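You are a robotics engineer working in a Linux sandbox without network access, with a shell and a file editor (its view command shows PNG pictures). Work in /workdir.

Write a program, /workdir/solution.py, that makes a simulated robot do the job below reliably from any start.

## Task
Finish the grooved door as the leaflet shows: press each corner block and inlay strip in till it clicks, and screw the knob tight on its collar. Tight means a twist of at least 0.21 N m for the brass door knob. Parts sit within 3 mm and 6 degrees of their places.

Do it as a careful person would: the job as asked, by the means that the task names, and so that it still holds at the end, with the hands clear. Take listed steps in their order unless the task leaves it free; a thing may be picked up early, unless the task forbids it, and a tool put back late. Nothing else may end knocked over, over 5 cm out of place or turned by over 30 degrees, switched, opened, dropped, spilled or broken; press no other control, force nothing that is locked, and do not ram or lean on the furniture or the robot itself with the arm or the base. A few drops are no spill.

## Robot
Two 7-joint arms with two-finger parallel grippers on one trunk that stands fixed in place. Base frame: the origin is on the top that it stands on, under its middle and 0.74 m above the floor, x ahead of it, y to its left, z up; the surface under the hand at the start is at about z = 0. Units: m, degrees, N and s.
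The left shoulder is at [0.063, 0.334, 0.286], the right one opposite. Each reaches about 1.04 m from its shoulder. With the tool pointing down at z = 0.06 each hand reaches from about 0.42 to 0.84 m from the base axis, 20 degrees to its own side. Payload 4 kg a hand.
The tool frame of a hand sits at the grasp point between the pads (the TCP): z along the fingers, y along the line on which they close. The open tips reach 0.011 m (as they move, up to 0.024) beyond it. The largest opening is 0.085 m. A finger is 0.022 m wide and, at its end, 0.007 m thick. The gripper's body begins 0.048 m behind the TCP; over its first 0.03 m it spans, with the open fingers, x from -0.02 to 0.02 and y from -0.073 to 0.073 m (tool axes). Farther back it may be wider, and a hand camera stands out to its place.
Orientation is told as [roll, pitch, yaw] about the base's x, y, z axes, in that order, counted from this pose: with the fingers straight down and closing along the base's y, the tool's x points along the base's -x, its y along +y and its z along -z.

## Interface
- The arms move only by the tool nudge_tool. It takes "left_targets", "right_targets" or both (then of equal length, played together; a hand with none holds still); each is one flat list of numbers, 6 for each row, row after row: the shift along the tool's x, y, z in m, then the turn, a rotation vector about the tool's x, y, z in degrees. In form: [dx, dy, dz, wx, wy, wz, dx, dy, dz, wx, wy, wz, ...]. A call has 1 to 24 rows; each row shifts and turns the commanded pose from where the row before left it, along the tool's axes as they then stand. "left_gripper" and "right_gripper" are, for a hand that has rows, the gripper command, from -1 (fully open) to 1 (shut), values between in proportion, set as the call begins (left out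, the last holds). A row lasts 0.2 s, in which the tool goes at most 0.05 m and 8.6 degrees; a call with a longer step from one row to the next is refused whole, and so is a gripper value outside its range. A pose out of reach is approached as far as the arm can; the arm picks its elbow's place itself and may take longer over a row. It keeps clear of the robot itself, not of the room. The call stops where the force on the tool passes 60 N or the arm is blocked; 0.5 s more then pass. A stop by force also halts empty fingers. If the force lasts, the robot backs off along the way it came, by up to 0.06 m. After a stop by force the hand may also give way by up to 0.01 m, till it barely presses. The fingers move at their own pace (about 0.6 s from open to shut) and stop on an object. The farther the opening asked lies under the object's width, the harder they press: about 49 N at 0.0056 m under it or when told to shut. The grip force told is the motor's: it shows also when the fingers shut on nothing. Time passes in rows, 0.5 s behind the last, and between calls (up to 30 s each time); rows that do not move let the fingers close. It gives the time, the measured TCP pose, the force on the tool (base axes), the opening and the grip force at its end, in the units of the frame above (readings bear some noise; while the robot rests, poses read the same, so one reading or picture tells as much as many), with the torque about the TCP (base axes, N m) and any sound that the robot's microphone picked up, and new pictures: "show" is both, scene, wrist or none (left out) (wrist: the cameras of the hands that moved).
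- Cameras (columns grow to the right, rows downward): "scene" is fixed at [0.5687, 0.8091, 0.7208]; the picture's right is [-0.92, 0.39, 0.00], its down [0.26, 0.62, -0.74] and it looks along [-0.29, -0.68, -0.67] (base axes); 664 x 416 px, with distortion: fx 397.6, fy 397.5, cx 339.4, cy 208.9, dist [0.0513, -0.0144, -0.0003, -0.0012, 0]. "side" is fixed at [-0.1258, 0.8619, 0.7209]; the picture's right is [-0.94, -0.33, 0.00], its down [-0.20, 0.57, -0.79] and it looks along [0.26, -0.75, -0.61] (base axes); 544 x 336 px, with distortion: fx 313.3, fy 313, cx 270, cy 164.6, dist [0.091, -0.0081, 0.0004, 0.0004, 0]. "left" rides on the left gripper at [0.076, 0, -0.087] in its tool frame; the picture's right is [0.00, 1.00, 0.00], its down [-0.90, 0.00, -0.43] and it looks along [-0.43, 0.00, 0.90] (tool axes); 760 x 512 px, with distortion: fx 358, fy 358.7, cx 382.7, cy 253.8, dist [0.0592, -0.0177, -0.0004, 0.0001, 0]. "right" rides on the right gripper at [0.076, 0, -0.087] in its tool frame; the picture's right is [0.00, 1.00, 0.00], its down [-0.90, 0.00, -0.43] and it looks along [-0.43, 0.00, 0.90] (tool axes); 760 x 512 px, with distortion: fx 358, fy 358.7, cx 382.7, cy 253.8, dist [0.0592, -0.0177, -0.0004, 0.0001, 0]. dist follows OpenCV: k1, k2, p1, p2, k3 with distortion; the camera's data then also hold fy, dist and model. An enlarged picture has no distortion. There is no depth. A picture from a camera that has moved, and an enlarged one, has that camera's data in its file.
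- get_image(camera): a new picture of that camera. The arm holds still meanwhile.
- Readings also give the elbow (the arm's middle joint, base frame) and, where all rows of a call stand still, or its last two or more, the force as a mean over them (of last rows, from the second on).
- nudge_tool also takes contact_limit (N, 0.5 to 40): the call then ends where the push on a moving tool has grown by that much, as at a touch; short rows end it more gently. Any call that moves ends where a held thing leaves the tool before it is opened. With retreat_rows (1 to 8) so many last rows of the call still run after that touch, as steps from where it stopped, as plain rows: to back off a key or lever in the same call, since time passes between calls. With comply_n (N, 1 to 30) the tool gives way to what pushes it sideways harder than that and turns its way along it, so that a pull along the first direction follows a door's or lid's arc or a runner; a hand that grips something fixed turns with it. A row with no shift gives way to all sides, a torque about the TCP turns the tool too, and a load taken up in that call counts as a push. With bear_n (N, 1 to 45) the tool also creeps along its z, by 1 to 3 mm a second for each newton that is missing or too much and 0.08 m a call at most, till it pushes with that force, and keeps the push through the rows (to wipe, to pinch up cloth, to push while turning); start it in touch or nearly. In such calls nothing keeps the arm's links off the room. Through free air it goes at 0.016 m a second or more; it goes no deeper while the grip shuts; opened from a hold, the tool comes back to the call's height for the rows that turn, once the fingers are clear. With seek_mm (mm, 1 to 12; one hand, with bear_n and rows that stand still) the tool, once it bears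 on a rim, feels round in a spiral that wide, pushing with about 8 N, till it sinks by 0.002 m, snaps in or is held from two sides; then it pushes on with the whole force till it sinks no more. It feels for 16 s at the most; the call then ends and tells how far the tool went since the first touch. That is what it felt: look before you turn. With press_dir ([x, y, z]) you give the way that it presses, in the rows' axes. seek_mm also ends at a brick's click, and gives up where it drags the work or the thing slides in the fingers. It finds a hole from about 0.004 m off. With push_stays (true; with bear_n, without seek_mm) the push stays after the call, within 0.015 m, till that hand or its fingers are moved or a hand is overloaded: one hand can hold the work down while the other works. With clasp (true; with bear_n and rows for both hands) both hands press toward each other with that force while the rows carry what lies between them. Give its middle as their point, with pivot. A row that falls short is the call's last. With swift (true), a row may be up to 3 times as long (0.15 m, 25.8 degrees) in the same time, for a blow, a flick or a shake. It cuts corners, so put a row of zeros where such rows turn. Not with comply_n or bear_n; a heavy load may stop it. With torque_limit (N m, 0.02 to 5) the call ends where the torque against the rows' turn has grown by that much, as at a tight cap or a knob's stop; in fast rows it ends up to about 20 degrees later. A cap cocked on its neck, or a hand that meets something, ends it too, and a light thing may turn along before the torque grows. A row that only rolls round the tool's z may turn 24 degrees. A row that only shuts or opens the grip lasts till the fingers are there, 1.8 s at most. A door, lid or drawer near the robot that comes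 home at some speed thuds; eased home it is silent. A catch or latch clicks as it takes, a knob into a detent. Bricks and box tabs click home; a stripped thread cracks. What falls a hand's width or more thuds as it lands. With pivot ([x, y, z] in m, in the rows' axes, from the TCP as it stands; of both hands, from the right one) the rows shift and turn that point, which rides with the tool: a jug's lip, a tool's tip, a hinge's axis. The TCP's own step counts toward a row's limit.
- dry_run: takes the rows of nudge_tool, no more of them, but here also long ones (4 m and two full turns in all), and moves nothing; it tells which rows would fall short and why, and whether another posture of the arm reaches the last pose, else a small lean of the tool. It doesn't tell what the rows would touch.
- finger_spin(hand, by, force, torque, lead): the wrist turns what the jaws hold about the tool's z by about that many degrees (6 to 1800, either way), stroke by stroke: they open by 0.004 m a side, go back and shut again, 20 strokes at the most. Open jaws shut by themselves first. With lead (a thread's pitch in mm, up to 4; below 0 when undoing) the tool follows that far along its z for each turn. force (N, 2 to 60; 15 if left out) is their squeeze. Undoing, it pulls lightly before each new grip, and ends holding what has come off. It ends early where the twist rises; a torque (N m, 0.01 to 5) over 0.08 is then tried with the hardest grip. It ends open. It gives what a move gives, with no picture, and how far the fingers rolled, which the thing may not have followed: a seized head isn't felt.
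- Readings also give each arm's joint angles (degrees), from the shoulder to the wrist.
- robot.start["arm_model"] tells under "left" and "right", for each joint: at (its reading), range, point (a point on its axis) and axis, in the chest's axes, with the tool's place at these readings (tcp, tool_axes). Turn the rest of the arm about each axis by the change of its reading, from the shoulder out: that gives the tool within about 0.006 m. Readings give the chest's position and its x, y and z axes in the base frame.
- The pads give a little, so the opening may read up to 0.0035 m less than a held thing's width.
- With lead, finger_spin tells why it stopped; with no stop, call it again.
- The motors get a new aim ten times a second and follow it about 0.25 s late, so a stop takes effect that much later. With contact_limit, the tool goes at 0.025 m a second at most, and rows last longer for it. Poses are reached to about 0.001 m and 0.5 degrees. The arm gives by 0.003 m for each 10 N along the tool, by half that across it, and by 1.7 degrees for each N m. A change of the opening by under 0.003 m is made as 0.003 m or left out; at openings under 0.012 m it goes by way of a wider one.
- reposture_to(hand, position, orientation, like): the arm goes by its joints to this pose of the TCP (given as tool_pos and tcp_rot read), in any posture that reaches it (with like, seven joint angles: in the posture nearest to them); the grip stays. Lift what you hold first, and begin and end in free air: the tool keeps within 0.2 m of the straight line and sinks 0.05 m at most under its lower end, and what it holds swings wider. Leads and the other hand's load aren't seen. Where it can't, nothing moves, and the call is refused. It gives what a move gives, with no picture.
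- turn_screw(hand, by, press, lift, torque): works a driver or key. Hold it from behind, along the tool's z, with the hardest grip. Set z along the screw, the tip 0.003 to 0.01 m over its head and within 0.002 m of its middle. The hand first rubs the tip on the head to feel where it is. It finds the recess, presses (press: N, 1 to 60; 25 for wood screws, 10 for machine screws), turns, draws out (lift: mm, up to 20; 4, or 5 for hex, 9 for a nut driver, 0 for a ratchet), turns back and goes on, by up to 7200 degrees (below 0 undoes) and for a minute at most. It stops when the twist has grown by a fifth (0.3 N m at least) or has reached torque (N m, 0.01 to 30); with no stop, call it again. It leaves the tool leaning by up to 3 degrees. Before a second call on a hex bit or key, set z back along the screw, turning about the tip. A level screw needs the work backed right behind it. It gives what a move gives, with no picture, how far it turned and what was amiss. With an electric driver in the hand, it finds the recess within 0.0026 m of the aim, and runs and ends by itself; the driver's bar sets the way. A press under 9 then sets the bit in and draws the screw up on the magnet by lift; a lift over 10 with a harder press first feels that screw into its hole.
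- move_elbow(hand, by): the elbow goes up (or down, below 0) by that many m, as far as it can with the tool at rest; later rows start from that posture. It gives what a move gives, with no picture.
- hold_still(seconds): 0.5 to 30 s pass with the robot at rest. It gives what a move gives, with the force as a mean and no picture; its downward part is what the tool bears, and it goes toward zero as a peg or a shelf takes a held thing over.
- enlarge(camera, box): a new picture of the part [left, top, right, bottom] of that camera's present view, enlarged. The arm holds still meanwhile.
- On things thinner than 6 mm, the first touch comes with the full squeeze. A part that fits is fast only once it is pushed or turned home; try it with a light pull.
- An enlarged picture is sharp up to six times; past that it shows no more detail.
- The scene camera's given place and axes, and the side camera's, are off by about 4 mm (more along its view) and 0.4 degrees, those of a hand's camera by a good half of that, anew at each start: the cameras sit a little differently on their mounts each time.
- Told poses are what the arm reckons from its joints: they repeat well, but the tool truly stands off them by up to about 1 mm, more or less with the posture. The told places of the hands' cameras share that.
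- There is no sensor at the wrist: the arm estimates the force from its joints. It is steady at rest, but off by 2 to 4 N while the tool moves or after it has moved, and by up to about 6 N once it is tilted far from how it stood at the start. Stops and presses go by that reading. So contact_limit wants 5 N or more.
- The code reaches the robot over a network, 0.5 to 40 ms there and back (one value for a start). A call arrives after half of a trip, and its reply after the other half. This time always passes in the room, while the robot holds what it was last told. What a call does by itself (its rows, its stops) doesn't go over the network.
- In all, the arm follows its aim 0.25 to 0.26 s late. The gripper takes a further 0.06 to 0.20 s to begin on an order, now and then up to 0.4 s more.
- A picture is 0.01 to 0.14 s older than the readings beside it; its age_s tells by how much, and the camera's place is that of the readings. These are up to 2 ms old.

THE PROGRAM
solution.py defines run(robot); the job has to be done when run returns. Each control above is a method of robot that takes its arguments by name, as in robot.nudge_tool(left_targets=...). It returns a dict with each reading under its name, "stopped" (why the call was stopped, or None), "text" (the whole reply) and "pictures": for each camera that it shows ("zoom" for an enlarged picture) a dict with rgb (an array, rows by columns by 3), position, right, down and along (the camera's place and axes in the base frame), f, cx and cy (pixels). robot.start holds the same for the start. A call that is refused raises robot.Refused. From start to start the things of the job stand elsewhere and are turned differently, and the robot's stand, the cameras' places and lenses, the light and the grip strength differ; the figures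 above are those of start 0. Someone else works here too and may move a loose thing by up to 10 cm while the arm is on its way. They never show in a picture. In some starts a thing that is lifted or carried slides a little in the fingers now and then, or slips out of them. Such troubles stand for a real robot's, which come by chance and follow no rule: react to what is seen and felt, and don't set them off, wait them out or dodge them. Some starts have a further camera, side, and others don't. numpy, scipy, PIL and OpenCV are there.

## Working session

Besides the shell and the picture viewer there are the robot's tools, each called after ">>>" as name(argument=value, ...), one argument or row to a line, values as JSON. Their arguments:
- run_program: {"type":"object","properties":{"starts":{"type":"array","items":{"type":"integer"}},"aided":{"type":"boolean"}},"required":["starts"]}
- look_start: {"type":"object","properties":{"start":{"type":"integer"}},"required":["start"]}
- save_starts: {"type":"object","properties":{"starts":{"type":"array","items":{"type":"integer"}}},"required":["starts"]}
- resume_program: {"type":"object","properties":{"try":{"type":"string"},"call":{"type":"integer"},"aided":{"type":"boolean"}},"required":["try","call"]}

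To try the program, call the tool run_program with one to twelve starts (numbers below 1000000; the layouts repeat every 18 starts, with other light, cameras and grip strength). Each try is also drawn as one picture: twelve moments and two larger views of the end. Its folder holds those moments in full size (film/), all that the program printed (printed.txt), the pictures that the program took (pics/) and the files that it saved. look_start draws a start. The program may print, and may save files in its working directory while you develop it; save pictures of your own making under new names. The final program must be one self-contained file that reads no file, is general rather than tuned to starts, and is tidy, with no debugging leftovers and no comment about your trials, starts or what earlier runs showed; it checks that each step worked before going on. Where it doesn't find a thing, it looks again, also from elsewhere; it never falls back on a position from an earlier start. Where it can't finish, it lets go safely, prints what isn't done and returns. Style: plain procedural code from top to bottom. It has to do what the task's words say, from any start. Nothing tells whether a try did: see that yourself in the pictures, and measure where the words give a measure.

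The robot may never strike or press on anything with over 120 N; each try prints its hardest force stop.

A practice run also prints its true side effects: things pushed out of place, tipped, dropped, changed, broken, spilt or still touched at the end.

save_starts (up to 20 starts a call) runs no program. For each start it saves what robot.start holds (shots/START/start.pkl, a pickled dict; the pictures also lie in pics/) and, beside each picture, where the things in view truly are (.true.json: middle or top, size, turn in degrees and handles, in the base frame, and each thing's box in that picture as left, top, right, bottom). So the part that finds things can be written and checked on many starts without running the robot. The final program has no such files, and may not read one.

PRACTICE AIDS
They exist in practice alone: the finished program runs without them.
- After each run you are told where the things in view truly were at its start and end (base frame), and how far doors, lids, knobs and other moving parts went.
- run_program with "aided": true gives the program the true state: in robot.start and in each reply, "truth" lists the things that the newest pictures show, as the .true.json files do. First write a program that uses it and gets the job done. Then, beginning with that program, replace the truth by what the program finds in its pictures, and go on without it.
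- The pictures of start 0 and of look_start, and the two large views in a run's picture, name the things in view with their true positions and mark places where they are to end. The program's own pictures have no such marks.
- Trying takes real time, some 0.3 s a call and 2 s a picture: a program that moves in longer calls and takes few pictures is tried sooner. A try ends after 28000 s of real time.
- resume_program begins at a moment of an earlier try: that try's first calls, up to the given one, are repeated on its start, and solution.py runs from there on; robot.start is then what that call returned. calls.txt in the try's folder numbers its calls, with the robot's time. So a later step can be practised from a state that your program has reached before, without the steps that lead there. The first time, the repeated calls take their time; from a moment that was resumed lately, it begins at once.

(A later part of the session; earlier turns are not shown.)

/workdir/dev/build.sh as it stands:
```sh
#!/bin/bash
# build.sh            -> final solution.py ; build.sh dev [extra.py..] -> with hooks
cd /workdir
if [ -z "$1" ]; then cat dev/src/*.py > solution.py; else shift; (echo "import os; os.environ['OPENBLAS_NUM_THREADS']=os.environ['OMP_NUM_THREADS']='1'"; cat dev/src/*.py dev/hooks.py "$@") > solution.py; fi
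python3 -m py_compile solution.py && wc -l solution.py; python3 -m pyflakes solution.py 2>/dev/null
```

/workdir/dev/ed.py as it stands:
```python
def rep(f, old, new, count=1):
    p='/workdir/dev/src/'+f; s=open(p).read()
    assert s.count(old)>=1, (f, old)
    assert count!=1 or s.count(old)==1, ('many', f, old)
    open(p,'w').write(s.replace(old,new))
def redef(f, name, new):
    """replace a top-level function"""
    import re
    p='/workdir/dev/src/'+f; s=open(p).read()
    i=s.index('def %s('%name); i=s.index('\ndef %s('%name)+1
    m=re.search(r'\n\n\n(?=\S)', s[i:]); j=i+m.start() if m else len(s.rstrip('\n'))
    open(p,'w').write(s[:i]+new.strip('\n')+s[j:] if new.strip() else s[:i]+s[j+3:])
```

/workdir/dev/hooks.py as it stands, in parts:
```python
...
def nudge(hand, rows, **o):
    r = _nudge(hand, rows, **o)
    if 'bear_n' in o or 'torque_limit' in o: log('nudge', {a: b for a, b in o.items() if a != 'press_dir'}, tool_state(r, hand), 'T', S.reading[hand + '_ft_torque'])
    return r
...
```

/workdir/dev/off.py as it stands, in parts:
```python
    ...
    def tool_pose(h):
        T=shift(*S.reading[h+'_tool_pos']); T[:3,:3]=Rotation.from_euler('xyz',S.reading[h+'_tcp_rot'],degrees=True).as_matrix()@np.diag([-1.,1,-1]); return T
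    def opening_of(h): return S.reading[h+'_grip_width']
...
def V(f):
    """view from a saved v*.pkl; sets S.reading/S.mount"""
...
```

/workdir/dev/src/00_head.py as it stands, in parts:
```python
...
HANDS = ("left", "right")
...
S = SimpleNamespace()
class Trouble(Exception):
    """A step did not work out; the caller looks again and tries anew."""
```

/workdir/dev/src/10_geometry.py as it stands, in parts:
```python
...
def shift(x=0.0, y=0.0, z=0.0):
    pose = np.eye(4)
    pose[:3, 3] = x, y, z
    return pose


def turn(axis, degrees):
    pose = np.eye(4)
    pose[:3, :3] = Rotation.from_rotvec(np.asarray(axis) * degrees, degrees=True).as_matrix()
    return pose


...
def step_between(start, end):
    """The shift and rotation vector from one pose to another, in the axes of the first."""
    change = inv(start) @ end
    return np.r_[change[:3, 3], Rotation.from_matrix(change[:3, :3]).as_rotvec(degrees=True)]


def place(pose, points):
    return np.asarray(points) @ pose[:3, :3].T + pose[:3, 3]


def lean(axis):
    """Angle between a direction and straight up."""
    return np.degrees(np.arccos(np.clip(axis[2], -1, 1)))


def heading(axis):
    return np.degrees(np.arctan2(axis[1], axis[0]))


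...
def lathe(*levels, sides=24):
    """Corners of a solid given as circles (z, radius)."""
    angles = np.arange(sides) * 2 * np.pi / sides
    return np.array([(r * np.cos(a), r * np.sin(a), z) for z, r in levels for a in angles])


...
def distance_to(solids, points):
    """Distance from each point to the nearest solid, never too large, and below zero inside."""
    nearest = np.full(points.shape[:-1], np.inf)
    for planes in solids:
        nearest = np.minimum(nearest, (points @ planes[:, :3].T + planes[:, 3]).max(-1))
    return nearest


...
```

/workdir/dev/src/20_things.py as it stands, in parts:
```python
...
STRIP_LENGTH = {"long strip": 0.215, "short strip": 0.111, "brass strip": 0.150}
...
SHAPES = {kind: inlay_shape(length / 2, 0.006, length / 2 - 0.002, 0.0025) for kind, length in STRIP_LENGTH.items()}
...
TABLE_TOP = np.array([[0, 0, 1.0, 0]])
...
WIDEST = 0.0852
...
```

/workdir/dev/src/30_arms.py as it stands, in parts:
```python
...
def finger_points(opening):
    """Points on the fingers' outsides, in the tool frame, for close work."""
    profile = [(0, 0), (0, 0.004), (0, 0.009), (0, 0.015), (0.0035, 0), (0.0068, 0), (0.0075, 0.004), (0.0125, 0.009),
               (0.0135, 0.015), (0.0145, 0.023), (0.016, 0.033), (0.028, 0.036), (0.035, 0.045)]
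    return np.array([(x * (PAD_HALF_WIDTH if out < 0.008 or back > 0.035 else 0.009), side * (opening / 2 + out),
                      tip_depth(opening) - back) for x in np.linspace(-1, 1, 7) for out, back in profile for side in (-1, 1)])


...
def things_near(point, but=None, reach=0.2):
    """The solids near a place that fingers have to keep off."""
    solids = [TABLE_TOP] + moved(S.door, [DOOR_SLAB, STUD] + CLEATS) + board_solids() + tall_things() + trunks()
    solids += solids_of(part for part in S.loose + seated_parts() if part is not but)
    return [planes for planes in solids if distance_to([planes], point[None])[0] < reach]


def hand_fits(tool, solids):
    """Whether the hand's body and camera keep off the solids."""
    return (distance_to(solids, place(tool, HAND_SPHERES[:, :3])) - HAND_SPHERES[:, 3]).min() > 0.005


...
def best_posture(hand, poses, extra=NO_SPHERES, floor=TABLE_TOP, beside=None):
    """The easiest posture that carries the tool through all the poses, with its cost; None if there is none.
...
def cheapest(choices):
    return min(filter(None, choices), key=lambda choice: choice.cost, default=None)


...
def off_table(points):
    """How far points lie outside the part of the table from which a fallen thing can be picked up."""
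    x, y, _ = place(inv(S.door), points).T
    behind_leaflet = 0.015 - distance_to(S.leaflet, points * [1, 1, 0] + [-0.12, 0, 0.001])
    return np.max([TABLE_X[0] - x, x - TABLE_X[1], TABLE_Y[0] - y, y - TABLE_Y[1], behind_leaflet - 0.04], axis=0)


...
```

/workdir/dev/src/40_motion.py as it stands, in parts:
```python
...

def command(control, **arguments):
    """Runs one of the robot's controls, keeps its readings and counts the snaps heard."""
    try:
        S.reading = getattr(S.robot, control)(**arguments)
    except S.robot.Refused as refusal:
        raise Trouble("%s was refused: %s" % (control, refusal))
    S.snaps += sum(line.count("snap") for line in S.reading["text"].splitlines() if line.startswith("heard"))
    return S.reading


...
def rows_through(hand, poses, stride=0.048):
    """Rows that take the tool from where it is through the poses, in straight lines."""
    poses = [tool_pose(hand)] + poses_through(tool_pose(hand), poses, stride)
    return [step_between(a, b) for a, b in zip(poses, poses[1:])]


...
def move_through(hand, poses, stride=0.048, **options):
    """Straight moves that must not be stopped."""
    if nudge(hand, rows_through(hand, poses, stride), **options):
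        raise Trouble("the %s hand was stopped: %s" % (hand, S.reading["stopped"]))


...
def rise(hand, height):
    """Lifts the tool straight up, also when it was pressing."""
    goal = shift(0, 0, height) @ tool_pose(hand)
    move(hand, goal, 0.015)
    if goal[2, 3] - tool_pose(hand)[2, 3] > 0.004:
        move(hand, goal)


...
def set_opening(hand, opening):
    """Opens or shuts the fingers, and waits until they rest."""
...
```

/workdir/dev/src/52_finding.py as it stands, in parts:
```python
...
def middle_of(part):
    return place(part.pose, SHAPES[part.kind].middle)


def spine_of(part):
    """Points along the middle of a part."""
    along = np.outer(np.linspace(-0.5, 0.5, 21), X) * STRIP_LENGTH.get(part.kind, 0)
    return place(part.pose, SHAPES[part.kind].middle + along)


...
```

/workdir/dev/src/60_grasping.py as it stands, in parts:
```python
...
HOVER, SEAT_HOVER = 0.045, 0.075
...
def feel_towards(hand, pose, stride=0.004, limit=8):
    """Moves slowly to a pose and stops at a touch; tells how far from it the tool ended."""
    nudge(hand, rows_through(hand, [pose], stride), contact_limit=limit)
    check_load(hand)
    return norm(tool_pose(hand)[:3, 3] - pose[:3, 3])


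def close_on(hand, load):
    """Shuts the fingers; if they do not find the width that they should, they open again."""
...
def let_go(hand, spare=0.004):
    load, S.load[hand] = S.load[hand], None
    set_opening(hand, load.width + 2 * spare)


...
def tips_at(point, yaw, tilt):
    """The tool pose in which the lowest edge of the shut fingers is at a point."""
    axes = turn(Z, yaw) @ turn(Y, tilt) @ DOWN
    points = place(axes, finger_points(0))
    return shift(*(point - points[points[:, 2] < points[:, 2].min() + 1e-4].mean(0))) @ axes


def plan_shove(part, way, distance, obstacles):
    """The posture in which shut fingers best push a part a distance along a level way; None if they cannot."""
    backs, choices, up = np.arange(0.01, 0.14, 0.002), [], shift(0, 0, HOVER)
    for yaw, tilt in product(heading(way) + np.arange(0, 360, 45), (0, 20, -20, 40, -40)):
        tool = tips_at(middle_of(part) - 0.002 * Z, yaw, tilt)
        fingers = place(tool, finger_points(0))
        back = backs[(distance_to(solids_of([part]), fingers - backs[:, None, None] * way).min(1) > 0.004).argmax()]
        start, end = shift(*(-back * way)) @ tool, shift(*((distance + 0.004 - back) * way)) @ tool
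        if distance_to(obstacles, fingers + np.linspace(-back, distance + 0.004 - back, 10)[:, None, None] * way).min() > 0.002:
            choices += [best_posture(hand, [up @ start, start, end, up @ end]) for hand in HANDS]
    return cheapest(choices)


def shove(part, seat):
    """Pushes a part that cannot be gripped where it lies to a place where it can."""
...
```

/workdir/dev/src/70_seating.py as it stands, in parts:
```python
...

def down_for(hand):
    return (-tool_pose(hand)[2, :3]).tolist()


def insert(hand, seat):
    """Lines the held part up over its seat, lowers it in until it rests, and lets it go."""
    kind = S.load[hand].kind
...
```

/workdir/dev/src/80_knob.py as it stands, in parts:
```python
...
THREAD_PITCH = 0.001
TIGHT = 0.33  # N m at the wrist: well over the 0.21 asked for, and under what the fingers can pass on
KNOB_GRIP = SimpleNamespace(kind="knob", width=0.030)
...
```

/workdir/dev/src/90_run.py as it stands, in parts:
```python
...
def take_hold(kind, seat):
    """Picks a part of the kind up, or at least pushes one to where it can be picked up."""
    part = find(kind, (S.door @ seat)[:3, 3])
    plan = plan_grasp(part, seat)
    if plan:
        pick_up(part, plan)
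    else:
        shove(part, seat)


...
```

>>> run_program(
  starts=[38,44,46,47,48],
  aided=true,
)

```text
start 38: the program ran to its end; ended at 487 s after 246 calls; force stops 0; side effects: none; picture: runs/014_start38/film.png
truly, at the start (base frame, m): knob collar middle [0.515, -0.217, 0.004], turned -17.0 degrees; corner block middle [0.504, -0.271, 0.008], turned 34.0 degrees; corner block middle [0.596, -0.192, 0.008], turned -8.0 degrees; corner block middle [0.212, -0.315, 0.008], turned -56.0 degrees; corner block middle [0.313, -0.275, 0.008], turned 55.0 degrees; long inlay strip middle [0.292, 0.392, 0.014], turned 6.0 degrees; long inlay strip middle [0.287, 0.437, 0.014], turned 6.0 degrees; short inlay strip middle [0.085, -0.184, 0.006], turned 90.0 degrees; short inlay strip middle [0.394, -0.314, 0.006], turned 29.0 degrees; brass inlay strip middle [0.311, 0.59, 0.006], turned -26.0 degrees; brass door knob middle [0.284, -0.375, 0.015], turned -144.0 degrees; grooved laminate door middle [0.33, 0.15, 0.018], turned -90.0 degrees; leaflet middle [0.615, 0.052, 0.133], turned -92.0 degrees; short strip board middle [0.348, -0.142, 0.006], turned -90.0 degrees
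truly, at the end (base frame, m): knob collar middle [0.328, -0.01, 0.022], turned 12.0 degrees; corner block middle [0.504, -0.271, 0.008], turned 34.0 degrees; corner block middle [0.212, -0.315, 0.008], turned -56.0 degrees; corner block middle [0.309, -0.283, 0.009], turned 56.0 degrees; long inlay strip middle [0.292, 0.392, 0.014], turned 6.0 degrees; long inlay strip middle [0.287, 0.437, 0.014], turned 6.0 degrees; short inlay strip middle [0.105, -0.186, 0.006], turned 91.0 degrees; short inlay strip middle [0.381, -0.321, 0.006], turned 29.0 degrees; brass inlay strip middle [0.311, 0.59, 0.006], turned -26.0 degrees; brass door knob middle [0.329, -0.01, 0.041], turned -19.0 degrees; short strip board middle [0.348, -0.142, 0.006], turned -90.0 degrees; long strip board middle [0.287, 0.437, 0.006], turned -84.0 degrees; grooved laminate door middle [0.33, 0.15, 0.018], turned -90.0 degrees
KNOB [[(0.041, -13.0)], (0.15, [(0.041, -17.0)]), (0.21, [(0.041, -17.0)]), (0.28, [(0.041, -18.0)]), (0.35, [(0.041, -19.0)]), (0.45, [(0.041, -19.0)]), (0.6, [(0.041, -19.0)])]
DRAG short strip 6 tool [-14.1  -8.5   0.2] F [4.  1.9 6.8] part True [-13.2  -7.9   0.1] P([ 387.7 -317.     6.2]|[-90.1  -0.3 118.2])
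DRAG short strip 10 tool [19.6 -2.2  0.2] F [-2.2  0.2  9.7] part True [19.1 -2.9 -1. ] P([ 104.1 -179.1    4. ]|[81.9  1.2  0.2])
DRAG block 6 tool [ -9.6 -16.8  -2.4] F [-0.8 -1.1 -0.2] part True [-3.8 -8.1  0.7] P([ 311.3 -279.2    2.4]|[ 37.2   0.1 -34.8])

start 44: the program ran to its end; ended at 485 s after 242 calls; force stops 0; side effects: none; picture: runs/014_start44/film.png
truly, at the start (base frame, m): knob collar middle [0.135, -0.277, 0.004], turned 5.0 degrees; corner block middle [0.151, -0.017, 0.008], turned 157.0 degrees; corner block middle [0.371, -0.415, 0.008], turned -63.0 degrees; corner block middle [0.47, -0.146, 0.008], turned -12.0 degrees; corner block middle [0.474, -0.336, 0.008], turned -156.0 degrees; long inlay strip middle [0.285, 0.276, 0.014], turned 0.0 degrees; long inlay strip middle [0.285, 0.321, 0.014], turned 0.0 degrees; short inlay strip middle [0.341, -0.353, 0.006], turned -105.0 degrees; short inlay strip middle [0.185, -0.25, 0.006], turned 3.0 degrees; brass inlay strip middle [0.393, 0.472, 0.006], turned 12.0 degrees; brass door knob middle [0.173, -0.415, 0.015], turned -82.0 degrees; leaflet middle [0.551, 0.104, 0.133], turned -90.0 degrees; short strip board middle [0.348, -0.242, 0.006], turned -90.0 degrees; grooved laminate door middle [0.33, 0.05, 0.018], turned -90.0 degrees
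truly, at the end (base frame, m): knob collar middle [0.329, -0.11, 0.022], turned 4.0 degrees; corner block middle [0.151, -0.017, 0.008], turned 157.0 degrees; corner block middle [0.356, -0.424, 0.008], turned -62.0 degrees; corner block middle [0.47, -0.146, 0.008], turned -12.0 degrees; corner block middle [0.474, -0.336, 0.008], turned -156.0 degrees; long inlay strip middle [0.285, 0.276, 0.014], turned 0.0 degrees; long inlay strip middle [0.285, 0.321, 0.014], turned 0.0 degrees; short inlay strip middle [0.337, -0.368, 0.006], turned -111.0 degrees; short inlay strip middle [0.187, -0.27, 0.006], turned 3.0 degrees; brass inlay strip middle [0.393, 0.472, 0.006], turned 12.0 degrees; brass door knob middle [0.329, -0.11, 0.041], turned -136.0 degrees; short strip board middle [0.348, -0.242, 0.006], turned -90.0 degrees; long strip board middle [0.285, 0.321, 0.006], turned -90.0 degrees
KNOB [[(0.041, -126.0)], (0.15, [(0.041, -122.0)]), (0.21, [(0.041, -124.0)]), (0.28, [(0.041, -124.0)]), (0.35, [(0.041, -128.0)]), (0.45, [(0.041, -133.0)]), (0.6, [(0.041, -136.0)])]
DRAG short strip 6 tool [ -4.4 -18.5   0. ] F [-0.2  3.1  7.1] part True [ -3.7 -15.9   0.1] P([ 333.6 -375.4    6.4]|[ 90.3  -0.5 159.1])
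DRAG short strip 10 tool [  1.5 -19.6  -0.1] F [ 0.5  2.7 10.5] part False [  0.3 -10.    0. ] P([ 192.6 -259.7    6.2]|[-90.   -0.2  93. ])
DRAG block 6 tool [-14.9  -9.   -0.2] F [1.6 3.3 4.7] part True [-15.4  -8.9   0. ] P([ 354.6 -423.7    0.1]|[ 0.1  0.3 27.4])

start 46: the program ran to its end; ended at 459 s after 234 calls; force stops 0; side effects: none; picture: runs/014_start46/film.png
truly, at the start (base frame, m): knob collar middle [0.186, 0.02, 0.004], turned 178.0 degrees; corner block middle [0.516, -0.265, 0.008], turned 105.0 degrees; corner block middle [0.061, -0.142, 0.008], turned -45.0 degrees; corner block middle [0.65, -0.099, 0.008], turned -66.0 degrees; corner block middle [0.565, -0.124, 0.008], turned 101.0 degrees; long inlay strip middle [0.241, 0.429, 0.014], turned -6.0 degrees; long inlay strip middle [0.329, 0.375, 0.006], turned 2.0 degrees; short inlay strip middle [0.198, -0.296, 0.006], turned 133.0 degrees; short inlay strip middle [0.471, 0.013, 0.006], turned 170.0 degrees; brass inlay strip middle [0.354, 0.617, 0.006], turned 19.0 degrees; brass door knob middle [0.377, -0.277, 0.015], turned 79.0 degrees; leaflet middle [0.615, 0.156, 0.133], turned -90.0 degrees; grooved laminate door middle [0.33, 0.15, 0.018], turned -90.0 degrees; short strip board middle [0.348, -0.143, 0.006], turned -90.0 degrees; long strip board middle [0.246, 0.474, 0.006], turned -96.0 degrees
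truly, at the end (base frame, m): knob collar middle [0.329, -0.01, 0.022], turned 177.0 degrees; corner block middle [0.5, -0.268, 0.008], turned 105.0 degrees; corner block middle [0.061, -0.142, 0.008], turned -45.0 degrees; corner block middle [0.65, -0.099, 0.008], turned -66.0 degrees; corner block middle [0.565, -0.124, 0.008], turned 101.0 degrees; long inlay strip middle [0.241, 0.429, 0.014], turned -6.0 degrees; long inlay strip middle [0.329, 0.375, 0.006], turned 2.0 degrees; short inlay strip middle [0.21, -0.308, 0.006], turned 134.0 degrees; short inlay strip middle [0.469, -0.004, 0.006], turned 170.0 degrees; brass inlay strip middle [0.354, 0.617, 0.006], turned 19.0 degrees; brass door knob middle [0.329, -0.01, 0.041], turned 113.0 degrees; long strip board middle [0.246, 0.474, 0.006], turned -96.0 degrees; short strip board middle [0.348, -0.143, 0.006], turned -90.0 degrees; leaflet middle [0.615, 0.156, 0.133], turned -90.0 degrees
KNOB [[(0.041, 124.0)], (0.15, [(0.041, 129.0)]), (0.21, [(0.041, 132.0)]), (0.28, [(0.041, 125.0)]), (0.35, [(0.041, 121.0)]), (0.45, [(0.041, 120.0)]), (0.6, [(0.041, 113.0)])]
DRAG short strip 6 tool [ 12.6 -13.2  -0.2] F [0.  5.8 5.8] part True [ 11.9 -13.1   0. ] P([ 205.  -303.     5.9]|[89.5 -0.  43.5])
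DRAG short strip 10 tool [ -1.6 -16.8   0.1] F [ 0.5  3.2 11. ] part True [ -1.8 -16.7  -0.1] P([461.6  -2.6   6. ]|[90.3  0.1 79.8])
DRAG block 6 tool [-16.5  -3.4   0.3] F [3.3 0.4 5. ] part True [-15.9  -2.9   0. ] P([ 500.8 -268.1    0.1]|[-0.1 -0.  15.2])

start 47: the program ran to its end; ended at 486 s after 255 calls; force stops 0; side effects: none; picture: runs/014_start47/film.png
truly, at the start (base frame, m): knob collar middle [0.448, -0.281, 0.004], turned 103.0 degrees; corner block middle [0.464, -0.154, 0.008], turned -163.0 degrees; corner block middle [0.497, -0.094, 0.008], turned -149.0 degrees; corner block middle [0.307, -0.119, 0.009], turned 98.0 degrees; corner block middle [0.283, -0.288, 0.008], turned -124.0 degrees; long inlay strip middle [0.262, 0.355, 0.014], turned 8.0 degrees; long inlay strip middle [0.256, 0.399, 0.014], turned 8.0 degrees; short inlay strip middle [0.026, -0.176, 0.006], turned 140.0 degrees; short inlay strip middle [0.28, -0.404, 0.006], turned -102.0 degrees; brass inlay strip middle [0.247, 0.529, 0.006], turned 19.0 degrees; brass door knob middle [0.527, -0.283, 0.015], turned -179.0 degrees; leaflet middle [0.556, 0.19, 0.133], turned -95.0 degrees; short strip board middle [0.298, -0.192, 0.006], turned -90.0 degrees; grooved laminate door middle [0.28, 0.1, 0.018], turned -90.0 degrees
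truly, at the end (base frame, m): knob collar middle [0.278, -0.06, 0.022], turned 162.0 degrees; corner block middle [0.464, -0.154, 0.008], turned -163.0 degrees; corner block middle [0.497, -0.094, 0.008], turned -149.0 degrees; corner block middle [0.307, -0.119, 0.009], turned 98.0 degrees; corner block middle [0.28, -0.293, 0.009], turned -124.0 degrees; long inlay strip middle [0.262, 0.355, 0.014], turned 8.0 degrees; long inlay strip middle [0.256, 0.399, 0.014], turned 8.0 degrees; short inlay strip middle [0.016, -0.19, 0.006], turned 140.0 degrees; short inlay strip middle [0.278, -0.41, 0.006], turned -102.0 degrees; brass inlay strip middle [0.247, 0.529, 0.006], turned 19.0 degrees; brass door knob middle [0.279, -0.06, 0.041], turned 156.0 degrees; short strip board middle [0.298, -0.192, 0.006], turned -90.0 degrees; long strip board middle [0.256, 0.399, 0.006], turned -82.0 degrees; grooved laminate door middle [0.28, 0.1, 0.018], turned -90.0 degrees
KNOB [[(0.041, 175.0)], (0.15, [(0.041, 171.0)]), (0.21, [(0.041, 166.0)]), (0.28, [(0.041, 166.0)]), (0.35, [(0.041, 163.0)]), (0.45, [(0.041, 160.0)]), (0.6, [(0.041, 156.0)])]
DRAG short strip 6 tool [ -4.6 -20.1  -5.9] F [ 0.4 -0.7  0.4] part True [-2.9 -6.3  0.4] P([ 276.1 -417.5    2.3]|[ 58.8   5.5 166.6])
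DRAG short strip 10 tool [-10.6 -14.2   0. ] F [ 5.6  6.1 11.6] part True [-11.1 -13.6  -0.3] P([   9.6 -184.5    6. ]|[90.7 -1.1 49.4])
DRAG block 6 tool [-10.8 -17.   -6.5] F [-0.8 -1.5  0.6] part False [-5.  -8.7  0. ] P([ 277.4 -297.9    0. ]|[-0.   0.2 56. ])

start 48: the program ran to its end; ended at 468 s after 249 calls; force stops 0; side effects: none; picture: runs/014_start48/film.png
truly, at the start (base frame, m): knob collar middle [0.347, -0.272, 0.004], turned -128.0 degrees; corner block middle [0.13, 0.101, 0.008], turned 60.0 degrees; corner block middle [0.498, -0.058, 0.01], turned 151.0 degrees; corner block middle [0.352, -0.377, 0.008], turned 101.0 degrees; corner block middle [0.592, -0.252, 0.008], turned 25.0 degrees; long inlay strip middle [0.33, 0.41, 0.014], turned 0.0 degrees; long inlay strip middle [0.215, 0.579, 0.006], turned -20.0 degrees; short inlay strip middle [0.419, -0.263, 0.006], turned -22.0 degrees; short inlay strip middle [0.168, -0.223, 0.006], turned -103.0 degrees; brass inlay strip middle [0.261, 0.372, 0.006], turned 6.0 degrees; brass door knob middle [0.263, -0.217, 0.015], turned -95.0 degrees; leaflet middle [0.594, 0.259, 0.133], turned -96.0 degrees; grooved laminate door middle [0.33, 0.15, 0.018], turned -90.0 degrees; short strip board middle [0.363, -0.114, 0.006], turned -88.0 degrees; long strip board middle [0.33, 0.455, 0.006], turned -90.0 degrees
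truly, at the end (base frame, m): knob collar middle [0.329, -0.01, 0.022], turned -131.0 degrees; corner block middle [0.13, 0.101, 0.008], turned 60.0 degrees; corner block middle [0.498, -0.058, 0.01], turned 151.0 degrees; corner block middle [0.333, -0.382, 0.008], turned 101.0 degrees; corner block middle [0.592, -0.252, 0.008], turned 25.0 degrees; long inlay strip middle [0.33, 0.41, 0.014], turned 0.0 degrees; long inlay strip middle [0.215, 0.579, 0.006], turned -20.0 degrees; short inlay strip middle [0.404, -0.257, 0.006], turned -22.0 degrees; short inlay strip middle [0.187, -0.22, 0.006], turned -102.0 degrees; brass inlay strip middle [0.261, 0.372, 0.006], turned 6.0 degrees; brass door knob middle [0.329, -0.01, 0.041], turned -118.0 degrees; long strip board middle [0.33, 0.455, 0.006], turned -90.0 degrees; short strip board middle [0.363, -0.114, 0.006], turned -88.0 degrees
KNOB [[(0.041, -110.0)], (0.15, [(0.041, -107.0)]), (0.21, [(0.041, -109.0)]), (0.28, [(0.041, -112.0)]), (0.35, [(0.041, -115.0)]), (0.45, [(0.041, -116.0)]), (0.6, [(0.041, -118.0)])]
DRAG short strip 6 tool [-15.    6.3   0.4] F [ 2.3 -1.   4.7] part True [-14.6   6.2  -0. ] P([ 411.5 -261.2    6.2]|[-90.4  -0.1  67.4])
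DRAG short strip 10 tool [20.  -3.2 -4.3] F [-0.6  0.9 -1.4] part True [19.9  6.1 -0.4] P([ 188.7 -213.3   -0.7]|[-37.6   1.4 167.3])
DRAG block 6 tool [-18.6  -4.    0. ] F [3.3 3.  7.1] part True [-19.7  -2.7   0.8] P([ 330.8 -376.     2.4]|[36.6 -0.6 13.3])
```

```bash
cd /workdir
grep -l crack runs/014*/log.txt; grep -e torque_limit runs/014_start47/log.txt | tail -4 | cut -c1-200
cat > dev/exp3.py <<'E'

SEATS = SEATS[9:] + SEATS[:9]
class Done(Exception): pass
def ky(hand):
    keep = S.reading
    r = S.robot.get_image(camera=hand)
    return [t['yaw'] for t in r['truth'] if 'door knob' in t['name']][0]
def turn_knob(plan, knob):
    hand = plan.hand
    def poses(first, last, step, lead=0.0):
        angles = np.linspace(first, last, 1 + int(np.ceil(abs(last - first) / step)))[1:]
        return [knob @ shift(0, 0, lead * (first - each) / 360) @ turn(Z, -each) @ plan.grip for each in angles]
    def ang(): return (60 - heading((inv(knob) @ tool_pose(hand) @ inv(plan.grip))[:3, 0])) % 360 - 60
    for n in range(30):
        close_on(hand, KNOB_GRIP)
        stopped = nudge(hand, rows_through(hand, poses(0, plan.sweep, 8, THREAD_PITCH)), torque_limit=0.33)
        a = ang(); y0 = ky(hand)
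        let_go(hand, 0.006); y1 = ky(hand)
        move_through(hand, poses(a, -6, 8) + poses(-6, 0, 8))
        if stopped: break
    print('strokes', n, 'stop at %.1f' % a, 'yaw', y0, 'released', y1)
    def steps(tag, width, count, d):
        nudge(hand, [np.zeros(6)], **{hand + '_gripper': 1 - 2 * width / WIDEST}); command('hold_still', seconds=1)
        a0, y0, out = ang(), ky(hand), []
        print(tag, 'grip force', S.reading[hand + '_gripper_force'], 'w', opening_of(hand), 'yaw', y0, 'T0', S.reading[hand + '_ft_torque'][2])
        for k in range(count):
            nudge(hand, [step_between(plan.grip, turn(Z, -d) @ plan.grip)])
            out.append('%.0f/%.0f/%.2f' % (ang() - a0, (y0 - ky(hand) + 180) % 360 - 180, S.reading[hand + '_ft_torque'][2]))
        set_opening(hand, 0.042)
        print('   ', *out, 'released %.0f' % ((y0 - ky(hand) + 180) % 360 - 180))
    steps('back', 0.0, 12, -3)
    steps('light', 0.0275, 18, 3)
    steps('full', 0.0, 10, 3)
    raise Done
_run2 = run
def run(robot):
    try: _run2(robot)
    except Done: pass
E
dev/build.sh dev dev/exp3.py
```

```text
[315 #174]   nudge {'torque_limit': 0.33} P([279.6 -60.7  64.4]|[180.    0.2 -89.9]) F[-0.2, -1.1, 2.3] w0.03 T [0.05, -0.2, 0.2]
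[325 #180]   nudge {'torque_limit': 0.33} P([280.  -60.2  65.1]|[-179.9    0.1   85.7]) F[0.0, -0.9, -0.5] w0.03 T [0.2, -0.39, -0.11]
[328 #184]   nudge {'torque_limit': 0.33} P([279.7 -60.3  65.1]|[-179.9    0.1   85.3]) F[0.8, -1.1, -0.9] w0.03 T [0.38, -0.18, -0.18]
[333 #188]   nudge {'torque_limit': 0.33} P([279.8 -60.3  65. ]|[-179.8    0.1   83.5]) F[-0.6, -1.2, 1.8] w0.03 T [0.17, -0.07, 0.49]
2012 solution.py
```

>>> run_program(
  starts=[47,49,50,43],
  aided=true,
)

```text
start 47: the program ran to its end; ended at 257 s after 242 calls; force stops 0; side effects: none; picture: runs/015_start47/film.png
truly, at the start (base frame, m): knob collar middle [0.448, -0.281, 0.004], turned 103.0 degrees; corner block middle [0.464, -0.154, 0.008], turned -163.0 degrees; corner block middle [0.497, -0.094, 0.008], turned -149.0 degrees; corner block middle [0.307, -0.119, 0.009], turned 98.0 degrees; corner block middle [0.283, -0.288, 0.008], turned -124.0 degrees; long inlay strip middle [0.262, 0.355, 0.014], turned 8.0 degrees; long inlay strip middle [0.256, 0.399, 0.014], turned 8.0 degrees; short inlay strip middle [0.026, -0.176, 0.006], turned 140.0 degrees; short inlay strip middle [0.28, -0.404, 0.006], turned -102.0 degrees; brass inlay strip middle [0.247, 0.529, 0.006], turned 19.0 degrees; brass door knob middle [0.527, -0.283, 0.015], turned -179.0 degrees; leaflet middle [0.556, 0.19, 0.133], turned -95.0 degrees; short strip board middle [0.298, -0.192, 0.006], turned -90.0 degrees; grooved laminate door middle [0.28, 0.1, 0.018], turned -90.0 degrees
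truly, at the end (base frame, m): knob collar middle [0.281, -0.061, 0.022], turned 163.0 degrees; corner block middle [0.464, -0.154, 0.008], turned -163.0 degrees; corner block middle [0.497, -0.094, 0.008], turned -149.0 degrees; corner block middle [0.307, -0.119, 0.009], turned 98.0 degrees; corner block middle [0.283, -0.288, 0.008], turned -124.0 degrees; long inlay strip middle [0.262, 0.355, 0.014], turned 8.0 degrees; long inlay strip middle [0.256, 0.399, 0.014], turned 8.0 degrees; short inlay strip middle [0.026, -0.176, 0.006], turned 140.0 degrees; short inlay strip middle [0.28, -0.404, 0.006], turned -102.0 degrees; brass inlay strip middle [0.247, 0.529, 0.006], turned 19.0 degrees; brass door knob middle [0.281, -0.06, 0.044], turned 31.0 degrees; short strip board middle [0.298, -0.192, 0.006], turned -90.0 degrees; grooved laminate door middle [0.28, 0.1, 0.018], turned -90.0 degrees; long strip board middle [0.256, 0.399, 0.006], turned -82.0 degrees; leaflet middle [0.556, 0.19, 0.133], turned -95.0 degrees
strokes 5 stop at 11.0 yaw 80.0 released 80.0
back grip force 55.7 w 0.0291 yaw 80.0 T0 0.06
    -3/-3/0.08 -6/-6/0.11 -9/-9/0.17 -12/-12/0.17 -15/-15/0.12 -18/-18/0.33 -21/-21/0.17 -23/-23/0.20 -27/-27/0.19 -29/-29/0.13 -33/-33/0.15 -36/-35/0.19 released -35
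light grip force 16.4 w 0.0291 yaw 115.0 T0 0.18
    3/2/0.29 6/5/0.19 9/8/0.22 12/11/0.21 15/14/0.19 18/17/0.15 21/20/0.20 24/23/0.15 27/26/0.17 30/30/0.17 33/33/0.30 36/35/0.16 39/38/0.21 42/41/0.24 45/44/0.12 48/48/0.11 51/50/0.24 54/54/0.14 released 54
full grip force 56.5 w 0.0291 yaw 61.0 T0 0.15
    3/3/0.15 6/6/0.11 9/8/-0.01 12/12/0.09 15/15/0.07 18/18/0.03 21/21/0.04 24/24/-0.18 27/27/-0.13 30/30/-0.25 released 30

start 49: the program ran to its end; ended at 383 s after 313 calls; force stops 0; side effects: none; picture: runs/015_start49/film.png
truly, at the start (base frame, m): knob collar middle [0.111, -0.219, 0.004], turned 39.0 degrees; corner block middle [0.528, -0.164, 0.008], turned -134.0 degrees; corner block middle [0.455, -0.115, 0.014], turned -90.0 degrees; corner block middle [0.478, -0.014, 0.008], turned 34.0 degrees; corner block middle [0.357, -0.073, 0.009], turned -170.0 degrees; long inlay strip middle [0.381, 0.4, 0.014], turned 5.0 degrees; long inlay strip middle [0.185, 0.611, 0.006], turned 165.0 degrees; short inlay strip middle [0.298, -0.3, 0.006], turned -135.0 degrees; short inlay strip middle [0.469, -0.237, 0.006], turned -86.0 degrees; brass inlay strip middle [0.373, 0.49, 0.014], turned 5.0 degrees; brass door knob middle [0.38, -0.304, 0.015], turned -126.0 degrees; leaflet middle [0.614, 0.15, 0.133], turned -90.0 degrees; short strip board middle [0.348, -0.142, 0.006], turned -90.0 degrees; grooved laminate door middle [0.33, 0.15, 0.018], turned -90.0 degrees; long strip board middle [0.377, 0.445, 0.006], turned -85.0 degrees
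truly, at the end (base frame, m): knob collar middle [0.329, -0.01, 0.022], turned 70.0 degrees; corner block middle [0.528, -0.164, 0.008], turned -134.0 degrees; corner block middle [0.455, -0.115, 0.014], turned -90.0 degrees; corner block middle [0.478, -0.014, 0.008], turned 34.0 degrees; corner block middle [0.357, -0.073, 0.009], turned -170.0 degrees; long inlay strip middle [0.381, 0.4, 0.014], turned 5.0 degrees; long inlay strip middle [0.185, 0.611, 0.006], turned 165.0 degrees; short inlay strip middle [0.298, -0.3, 0.006], turned -135.0 degrees; short inlay strip middle [0.469, -0.237, 0.006], turned -86.0 degrees; brass inlay strip middle [0.373, 0.49, 0.014], turned 5.0 degrees; brass door knob middle [0.329, -0.01, 0.041], turned -148.0 degrees; short strip board middle [0.348, -0.142, 0.006], turned -90.0 degrees; grooved laminate door middle [0.33, 0.15, 0.018], turned -90.0 degrees; long strip board middle [0.377, 0.445, 0.006], turned -85.0 degrees; leaflet middle [0.614, 0.15, 0.133], turned -90.0 degrees
Mishap: the knob is no longer where it was.
strokes 12 stop at 6.7 yaw -138.0 released -138.0
back grip force 48.2 w 0.0291 yaw -137.0 T0 -0.01
    -2/-2/-0.43 -6/-5/-0.38 -9/-8/-0.10 -12/-11/-0.29 -15/-14/-0.09 -18/-18/-0.13 -21/-20/0.05 -24/-24/0.03 -27/-27/0.00 -30/-30/0.02 -33/-33/0.02 -36/-36/0.07 released -36
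light grip force 17.6 w 0.0291 yaw -101.0 T0 0.12
    3/3/0.18 6/6/0.09 9/9/0.11 12/12/0.15 15/15/0.09 18/14/0.14 20/16/0.18 24/19/0.19 26/22/0.22 30/25/0.21 32/28/0.35 35/30/0.48 38/31/0.41 41/31/0.33 44/31/0.27 47/32/0.28 50/32/0.22 54/32/0.22 released 32
full grip force 47.6 w 0.0295 yaw -132.0 T0 -0.27
    2/0/0.39 5/0/0.26 8/1/0.46 11/3/0.53 14/5/0.59 17/8/0.51 20/10/0.74 23/12/0.57 26/14/0.85 28/16/0.76 released 16

start 50: the program ran to its end; ended at 282 s after 249 calls; force stops 0; side effects: none; picture: runs/015_start50/film.png
truly, at the start (base frame, m): knob collar middle [0.179, -0.316, 0.004], turned -138.0 degrees; corner block middle [0.088, -0.036, 0.008], turned -62.0 degrees; corner block middle [0.584, -0.349, 0.008], turned -61.0 degrees; corner block middle [0.116, 0.018, 0.008], turned 100.0 degrees; corner block middle [0.609, -0.217, 0.008], turned -116.0 degrees; long inlay strip middle [0.283, 0.274, 0.006], turned -2.0 degrees; long inlay strip middle [0.33, 0.355, 0.014], turned 0.0 degrees; short inlay strip middle [0.388, -0.454, 0.006], turned 146.0 degrees; short inlay strip middle [0.462, -0.073, 0.006], turned -4.0 degrees; brass inlay strip middle [0.309, 0.523, 0.006], turned 79.0 degrees; brass door knob middle [0.583, -0.288, 0.015], turned -125.0 degrees; leaflet middle [0.613, 0.056, 0.133], turned -95.0 degrees; grooved laminate door middle [0.33, 0.05, 0.018], turned -90.0 degrees; short strip board middle [0.348, -0.243, 0.006], turned -90.0 degrees; long strip board middle [0.33, 0.355, 0.006], turned -90.0 degrees
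truly, at the end (base frame, m): knob collar middle [0.33, -0.11, 0.022], turned -110.0 degrees; corner block middle [0.088, -0.036, 0.008], turned -62.0 degrees; corner block middle [0.584, -0.349, 0.008], turned -61.0 degrees; corner block middle [0.116, 0.018, 0.008], turned 100.0 degrees; long inlay strip middle [0.283, 0.274, 0.006], turned -2.0 degrees; long inlay strip middle [0.33, 0.355, 0.014], turned 0.0 degrees; short inlay strip middle [0.388, -0.454, 0.006], turned 146.0 degrees; short inlay strip middle [0.462, -0.073, 0.006], turned -4.0 degrees; brass inlay strip middle [0.309, 0.523, 0.006], turned 79.0 degrees; brass door knob middle [0.329, -0.11, 0.044], turned 158.0 degrees; short strip board middle [0.348, -0.243, 0.006], turned -90.0 degrees; grooved laminate door middle [0.33, 0.05, 0.018], turned -90.0 degrees; leaflet middle [0.613, 0.056, 0.133], turned -95.0 degrees; long strip board middle [0.33, 0.355, 0.006], turned -90.0 degrees
strokes 6 stop at 91.4 yaw -155.0 released -155.0
back grip force 47.3 w 0.0292 yaw -154.0 T0 -0.1
    -3/-3/0.05 -6/-6/-0.02 -9/-9/-0.05 -12/-11/-0.09 -15/-15/-0.07 -18/-18/0.01 -21/-20/0.07 -24/-24/0.16 -27/-27/0.14 -30/-30/0.03 -33/-33/0.08 -36/-35/0.11 released -35
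light grip force 17.1 w 0.0292 yaw -119.0 T0 0.13
    3/2/0.17 6/5/0.04 9/8/0.02 12/11/0.05 15/14/0.14 18/17/0.13 21/20/0.12 24/23/0.01 27/26/0.06 30/29/0.08 33/32/0.11 36/35/0.14 39/38/0.19 42/41/-0.02 45/44/0.11 48/47/0.11 51/50/0.04 54/53/0.04 released 53
full grip force 48.2 w 0.0292 yaw -172.0 T0 0.0
    3/3/0.14 6/6/-0.01 9/9/-0.05 12/12/-0.07 15/15/-0.03 18/18/0.03 21/21/0.07 24/24/0.08 27/27/0.11 30/30/0.13 released 30

start 43: the program ran to its end; ended at 372 s after 312 calls; force stops 0; side effects: none; picture: runs/015_start43/film.png
truly, at the start (base frame, m): knob collar middle [0.199, -0.642, 0.004], turned 135.0 degrees; corner block middle [0.073, -0.577, 0.008], turned 151.0 degrees; corner block middle [0.292, -0.651, 0.008], turned 112.0 degrees; corner block middle [0.366, -0.711, 0.008], turned 26.0 degrees; corner block middle [0.358, -0.653, 0.008], turned -115.0 degrees; long inlay strip middle [0.294, 0.163, 0.006], turned -9.0 degrees; long inlay strip middle [0.242, 0.041, 0.014], turned 1.0 degrees; short inlay strip middle [0.031, -0.675, 0.006], turned 98.0 degrees; short inlay strip middle [0.034, -0.216, 0.006], turned -16.0 degrees; brass inlay strip middle [0.241, 0.086, 0.014], turned 1.0 degrees; brass door knob middle [0.039, -0.506, 0.015], turned -124.0 degrees; long strip board middle [0.242, 0.041, 0.006], turned -89.0 degrees; leaflet middle [0.499, -0.253, 0.133], turned -93.0 degrees; grooved laminate door middle [0.23, -0.25, 0.018], turned -90.0 degrees; short strip board middle [0.248, -0.542, 0.006], turned -90.0 degrees
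truly, at the end (base frame, m): knob collar middle [0.231, -0.409, 0.022], turned -164.0 degrees; corner block middle [0.073, -0.577, 0.008], turned 151.0 degrees; corner block middle [0.292, -0.651, 0.008], turned 112.0 degrees; corner block middle [0.366, -0.711, 0.008], turned 26.0 degrees; corner block middle [0.358, -0.653, 0.008], turned -115.0 degrees; long inlay strip middle [0.294, 0.163, 0.006], turned -9.0 degrees; long inlay strip middle [0.242, 0.041, 0.014], turned 1.0 degrees; short inlay strip middle [0.031, -0.675, 0.006], turned 98.0 degrees; short inlay strip middle [0.034, -0.216, 0.006], turned -16.0 degrees; brass inlay strip middle [0.241, 0.086, 0.014], turned 1.0 degrees; brass door knob middle [0.231, -0.409, 0.041], turned -90.0 degrees; short strip board middle [0.248, -0.542, 0.006], turned -90.0 degrees; grooved laminate door middle [0.231, -0.249, 0.018], turned -90.0 degrees; leaflet middle [0.499, -0.253, 0.133], turned -93.0 degrees
strokes 17 stop at 118.6 yaw -70.0 released -70.0
back grip force 49.8 w 0.0296 yaw -70.0 T0 0.15
    -2/0/-0.16 -5/-2/-0.25 -9/-5/0.00 -12/-8/0.03 -15/-11/0.01 -18/-14/0.00 -21/-17/-0.03 -24/-20/-0.05 -25/-21/0.06 -28/-26/0.10 -28/-26/0.12 -31/-29/-0.01 released -29
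light grip force 18.6 w 0.0292 yaw -41.0 T0 0.06
    3/3/0.02 6/6/0.05 9/9/0.10 12/12/0.13 15/15/0.10 18/18/-0.03 20/21/0.25 23/23/0.31 27/26/0.51 29/27/0.51 32/27/0.31 35/27/0.29 39/27/0.31 41/28/0.28 45/28/0.29 48/28/0.23 51/28/0.19 54/28/0.35 released 28
full grip force 49.5 w 0.0289 yaw -68.0 T0 -0.13
    2/2/0.26 5/5/0.48 8/7/0.36 11/9/0.67 14/12/0.73 17/14/0.93 20/16/0.70 23/18/1.02 25/21/0.92 29/22/0.84 released 22
```

```bash
cd /workdir
python3 - <<'E'
exec(open('/workdir/dev/ed.py').read())
rep('80_knob.py','TIGHT = 0.33  # N m at the wrist: well over the 0.21 asked for, and under what the fingers can pass on','TIGHT = 0.4  # N m: over the 0.21 asked for by as much as the wrist\'s estimate may be off')
redef('80_knob.py','turn_knob','''
def turn_knob(plan, knob):
    """Turns the knob round the stud, stroke by stroke, until it withstands the twist in three small steps of a stroke."""
    hand, idle_twists, stopped = plan.hand, [0.1], False

    def row(degrees):
        return step_between(plan.grip, shift(0, 0, -THREAD_PITCH * degrees / 360) @ turn(Z, -degrees) @ plan.grip)

    def twist_felt():
        return S.reading[hand + "_ft_torque"][2]

    for _ in range(8 + 2600 // plan.sweep):
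        close_on(hand, KNOB_GRIP)
        small_steps, firm = 12 if stopped else 0, 0
        for _ in range(small_steps):
            nudge(hand, [row(3)])
            firm += twist_felt() > max(0.1, np.median(idle_twists)) + TIGHT
            if firm == 3:
                return
        stopped = nudge(hand, [row(7.5)] * int((plan.sweep - 3 * small_steps) / 7.5), torque_limit=TIGHT)
        if not stopped:
            idle_twists.append(min(twist_felt(), 0.25))
        let_go(hand, 0.006)
        angle = (60 - heading((inv(knob) @ tool_pose(hand) @ inv(plan.grip))[:3, 0])) % 360 - 60
        move_through(hand, [knob @ turn(Z, -each) @ plan.grip for each in [*np.arange(angle - 8, -4, -8), -6, 0]])
    raise Trouble("the knob did not get tight")
''')
redef('60_grasping.py','plan_shove','''
def plan_drag(part, change, obstacles):
    """The posture in which shut fingers best press on a part and slide it by a level change; None if they cannot."""
    section = place(part.pose, SHAPES[part.kind].corners * [part.kind not in STRIP_LENGTH, 1, 1])
    top, up = section[section[:, 2] > section[:, 2].max() - 0.001].mean(0), shift(0, 0, HOVER)
    for along in np.unique(np.array([0, 0.2, 0.4]) * STRIP_LENGTH.get(part.kind, 0)):
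        choices = []
        for side, yaw, tilt in product({along, -along}, part.yaw + np.arange(0, 360, 45), (0, 20, -20, 40, -40)):
            start = tips_at(top + side * part.pose[:3, 0], yaw, tilt)
            end = shift(*change) @ start
            track = place(start, finger_points(0)) + np.linspace(0, 1, 10)[:, None, None] * change
            if distance_to(obstacles, track).min() > 0.002 and hand_fits(start, obstacles) and hand_fits(end, obstacles):
                choices += [best_posture(hand, [up @ start, start, end, up @ end]) for hand in HANDS]
        if cheapest(choices):
            return cheapest(choices)
''')
redef('60_grasping.py','shove','''
def drag(part, seat):
    """Slides a part that cannot be gripped where it lies to where it can, or at least to a more open place."""
    obstacles = [planes for planes in things_near(middle_of(part), part, 0.3) if planes is not TABLE_TOP]
    spine, pose, changes, best = spine_of(part), part.pose, [], None
    room = min(distance_to(obstacles, spine).min(), SHAPES[part.kind].corners[:, 1].max() + 0.004) - 0.001
    for distance, way in product((0.02, 0.04, 0.07, 0.1), place(turn(Z, part.yaw), lathe((0, 1), sides=12))):
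        track = spine + np.linspace(0, distance, 20)[:, None, None] * way
        if distance_to(obstacles, track).min() > room and off_table(track[-1]).max() < max(-0.02, off_table(spine).max()):
            openness = np.minimum(distance_to(obstacles, track[-1] + 0.01 * Z), 0.08).mean()
            changes.append((openness - 0.3 * distance + 0.003 * part.failures * S.random.random(), distance * way))
    for _, change in sorted(changes, key=lambda each: -each[0])[:16]:
        plan = plan_drag(part, change, obstacles)
        part.pose = shift(*change) @ pose
        helps = plan and plan_grasp(part, seat)
        part.pose, best = pose, plan if helps else best or plan
        if helps:
            break
    if not best:
        raise Trouble("the %s can be neither gripped nor slid" % part.kind)
    hand, (_, start, end, _) = best.hand, best.poses
    go_alone(best)
    set_opening(hand, 0)
    if feel_towards(hand, shift(0, 0, -0.004) @ start, 0.004, 5) < 0.007:
        nudge(hand, [np.zeros(6)] * 3, bear_n=6, press_dir=down_for(hand))
        nudge(hand, rows_through(hand, [end @ inv(start) @ tool_pose(hand)], 0.002), bear_n=6, press_dir=down_for(hand))
        part.pose = shift(*(tool_pose(hand) - start)[:2, 3]) @ pose
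        part.seen = middle_of(part)
    rise(hand, HOVER)
''')
redef('70_seating.py','down_for','')
rep('40_motion.py','def command(control','''def down_for(hand):
    """Straight down, in the tool's axes."""
    return (-tool_pose(hand)[2, :3]).tolist()


def command(control''')
rep('90_run.py','shove(part, seat)','drag(part, seat)')
rep('90_run.py','at least pushes one','at least slides one')
E
sed -i "s/'shove'/'drag'/" dev/hooks.py; cat dev/t.py; cat > dev/t5.py <<'E'
exec(open('/workdir/dev/off.py').read())
class Stop(Exception): pass
def go_alone(p):
    print('   plan',p.hand,'start',p.poses[1][:3,3].round(3),'lean %.0f'%lean(-p.poses[1][:3,2]),'change',(p.poses[2]-p.poses[1])[:3,3].round(3),'gap %.3f'%p.gap); raise Stop
_pg=plan_grasp
def plan_grasp(*a):
    r=_pg(*a); print('  grasp',r and round(r.cost,1),end=''); return r
for run in ('012_start40','012_start41','012_start45'):
    fs=[f for f in sorted(glob.glob('runs/%s/v*.pkl'%run))]
    if run.endswith('40'): v=V('runs/012_start40/v088.pkl')
    else:
        log=open('runs/%s/log.txt'%run).read().split('\n'); i=[k for k,l in enumerate(log) if '> shove' in l]
        if not i: print('no shove'); continue
        ex=[l for l in log[:i[0]] if 'examine' in l][-1]; print(ex[:150]); n=int(ex.split(' v')[-1].split()[0])
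        v=V('runs/%s/v%03d.pkl'%(run,n+1))
    part=[p for p in S.loose if p.kind=='short strip'][0]
    if not run.endswith('40'):
        import re
        a=[float(x) for x in re.findall(r'-?\d+\.\d*',ex.split('P(')[1].split(')')[0])]
        part.pose=shift(*np.array(a[:3])/1e3); part.pose[:3,:3]=Rotation.from_euler('xyz',a[3:],degrees=True).as_matrix()
    t=time.time()
    try: drag(part,SEATS[S.done][1])
    except Stop: pass
    except Trouble as e: print(e)
    print(time.time()-t)
E
python3 dev/t5.py
```

```text
exec(open('/workdir/dev/off.py').read())
S.random=np.random.default_rng(0)
for d in SURVEYS[int(sys.argv[1])::2]:
    if d[-2:]=='34': continue
    R=pickle.load(open('/tmp/rec_%s.pkl'%d[-2:],'rb')); vs=views(d,'survey'); S.boards=find_boards(vs); S.done=0
    S.lens={v.hand:v for v in vs}; S.parking={h:find_parking(h) for h in HANDS}
    for h in HANDS:
        S.reading[h+'_joint angles']=S.parking[h].joints; P=S.parking[h].poses[0]; S.reading[h+'_tool_pos']=P[:3,3]; S.reading[h+'_tcp_rot']=Rotation.from_matrix((P@DOWN)[:3,:3]).as_euler('xyz',degrees=True)
    S.loose=[SimpleNamespace(kind=r[1],pose=r[2],failures=0) for r in R]; s=d[-7:]; t0=time.time()
    for kind,seat in SEATS:
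        S.load=dict.fromkeys(HANDS)
        part=min([p for p in S.loose if p.kind==kind],key=lambda p:norm(middle_of(p)-(S.door@seat)[:3,3]))
        p=plan_grasp(part,seat); S.loose=[q for q in S.loose if q is not part]
        if not p: s+=' | %s NONE %s'%(kind,middle_of(part).round(3))
        else:
            s+=' | %s %s%.1f'%(kind[:2],p.hand[0],p.cost); sl=lean(-p.poses[1][:3,2]); s+=('/%d'%sl if sl>5 else '')+('/o%d'%((p.opening-p.load.width)*500) if p.opening-p.load.width<0.013 else '')
            h=p.hand; S.load[h]=p.load
            for k in range(2):
                if plan_seating(h,S.load[h],seat): break
                if kind not in STRIP_LENGTH: s+=' RELAY'; break
                q=plan_handover(h,seat)
                if not q: s+=' NOHAND'; break
                s+=' H%.1f'%q.cost; S.load[h]=None; h=OTHER[h]; S.load[h]=q.load
        S.done+=1
    q=plan_stroke(S.door@seat); s+=' stroke %s %d/%d'%(q.hand[0],q.sweep,lean(-q.grip[:3,2]))
    print(s.replace(' | ',' '),'%.0fs'%(time.time()-t0),flush=True)
  grasp None  grasp None  grasp None  grasp None  grasp None  grasp None  grasp None  grasp None  grasp None  grasp None  grasp None  grasp None  grasp None  grasp None  grasp None  grasp None   plan right start [ 0.372 -0.299  0.041] lean 20 change [-0.031 -0.063  0.   ] gap 0.071
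6.342110633850098
[309 #256]  < examine -> True {kind=short strip pose=P([111.2 -17.    6.1]|[-90.3   0.1  75.1]) merit=0.9033} v58 
  grasp 8.7   plan right start [ 0.108 -0.016  0.038] lean 40 change [ 0.019 -0.005  0.   ] gap 0.034
0.43112683296203613
no shove
```

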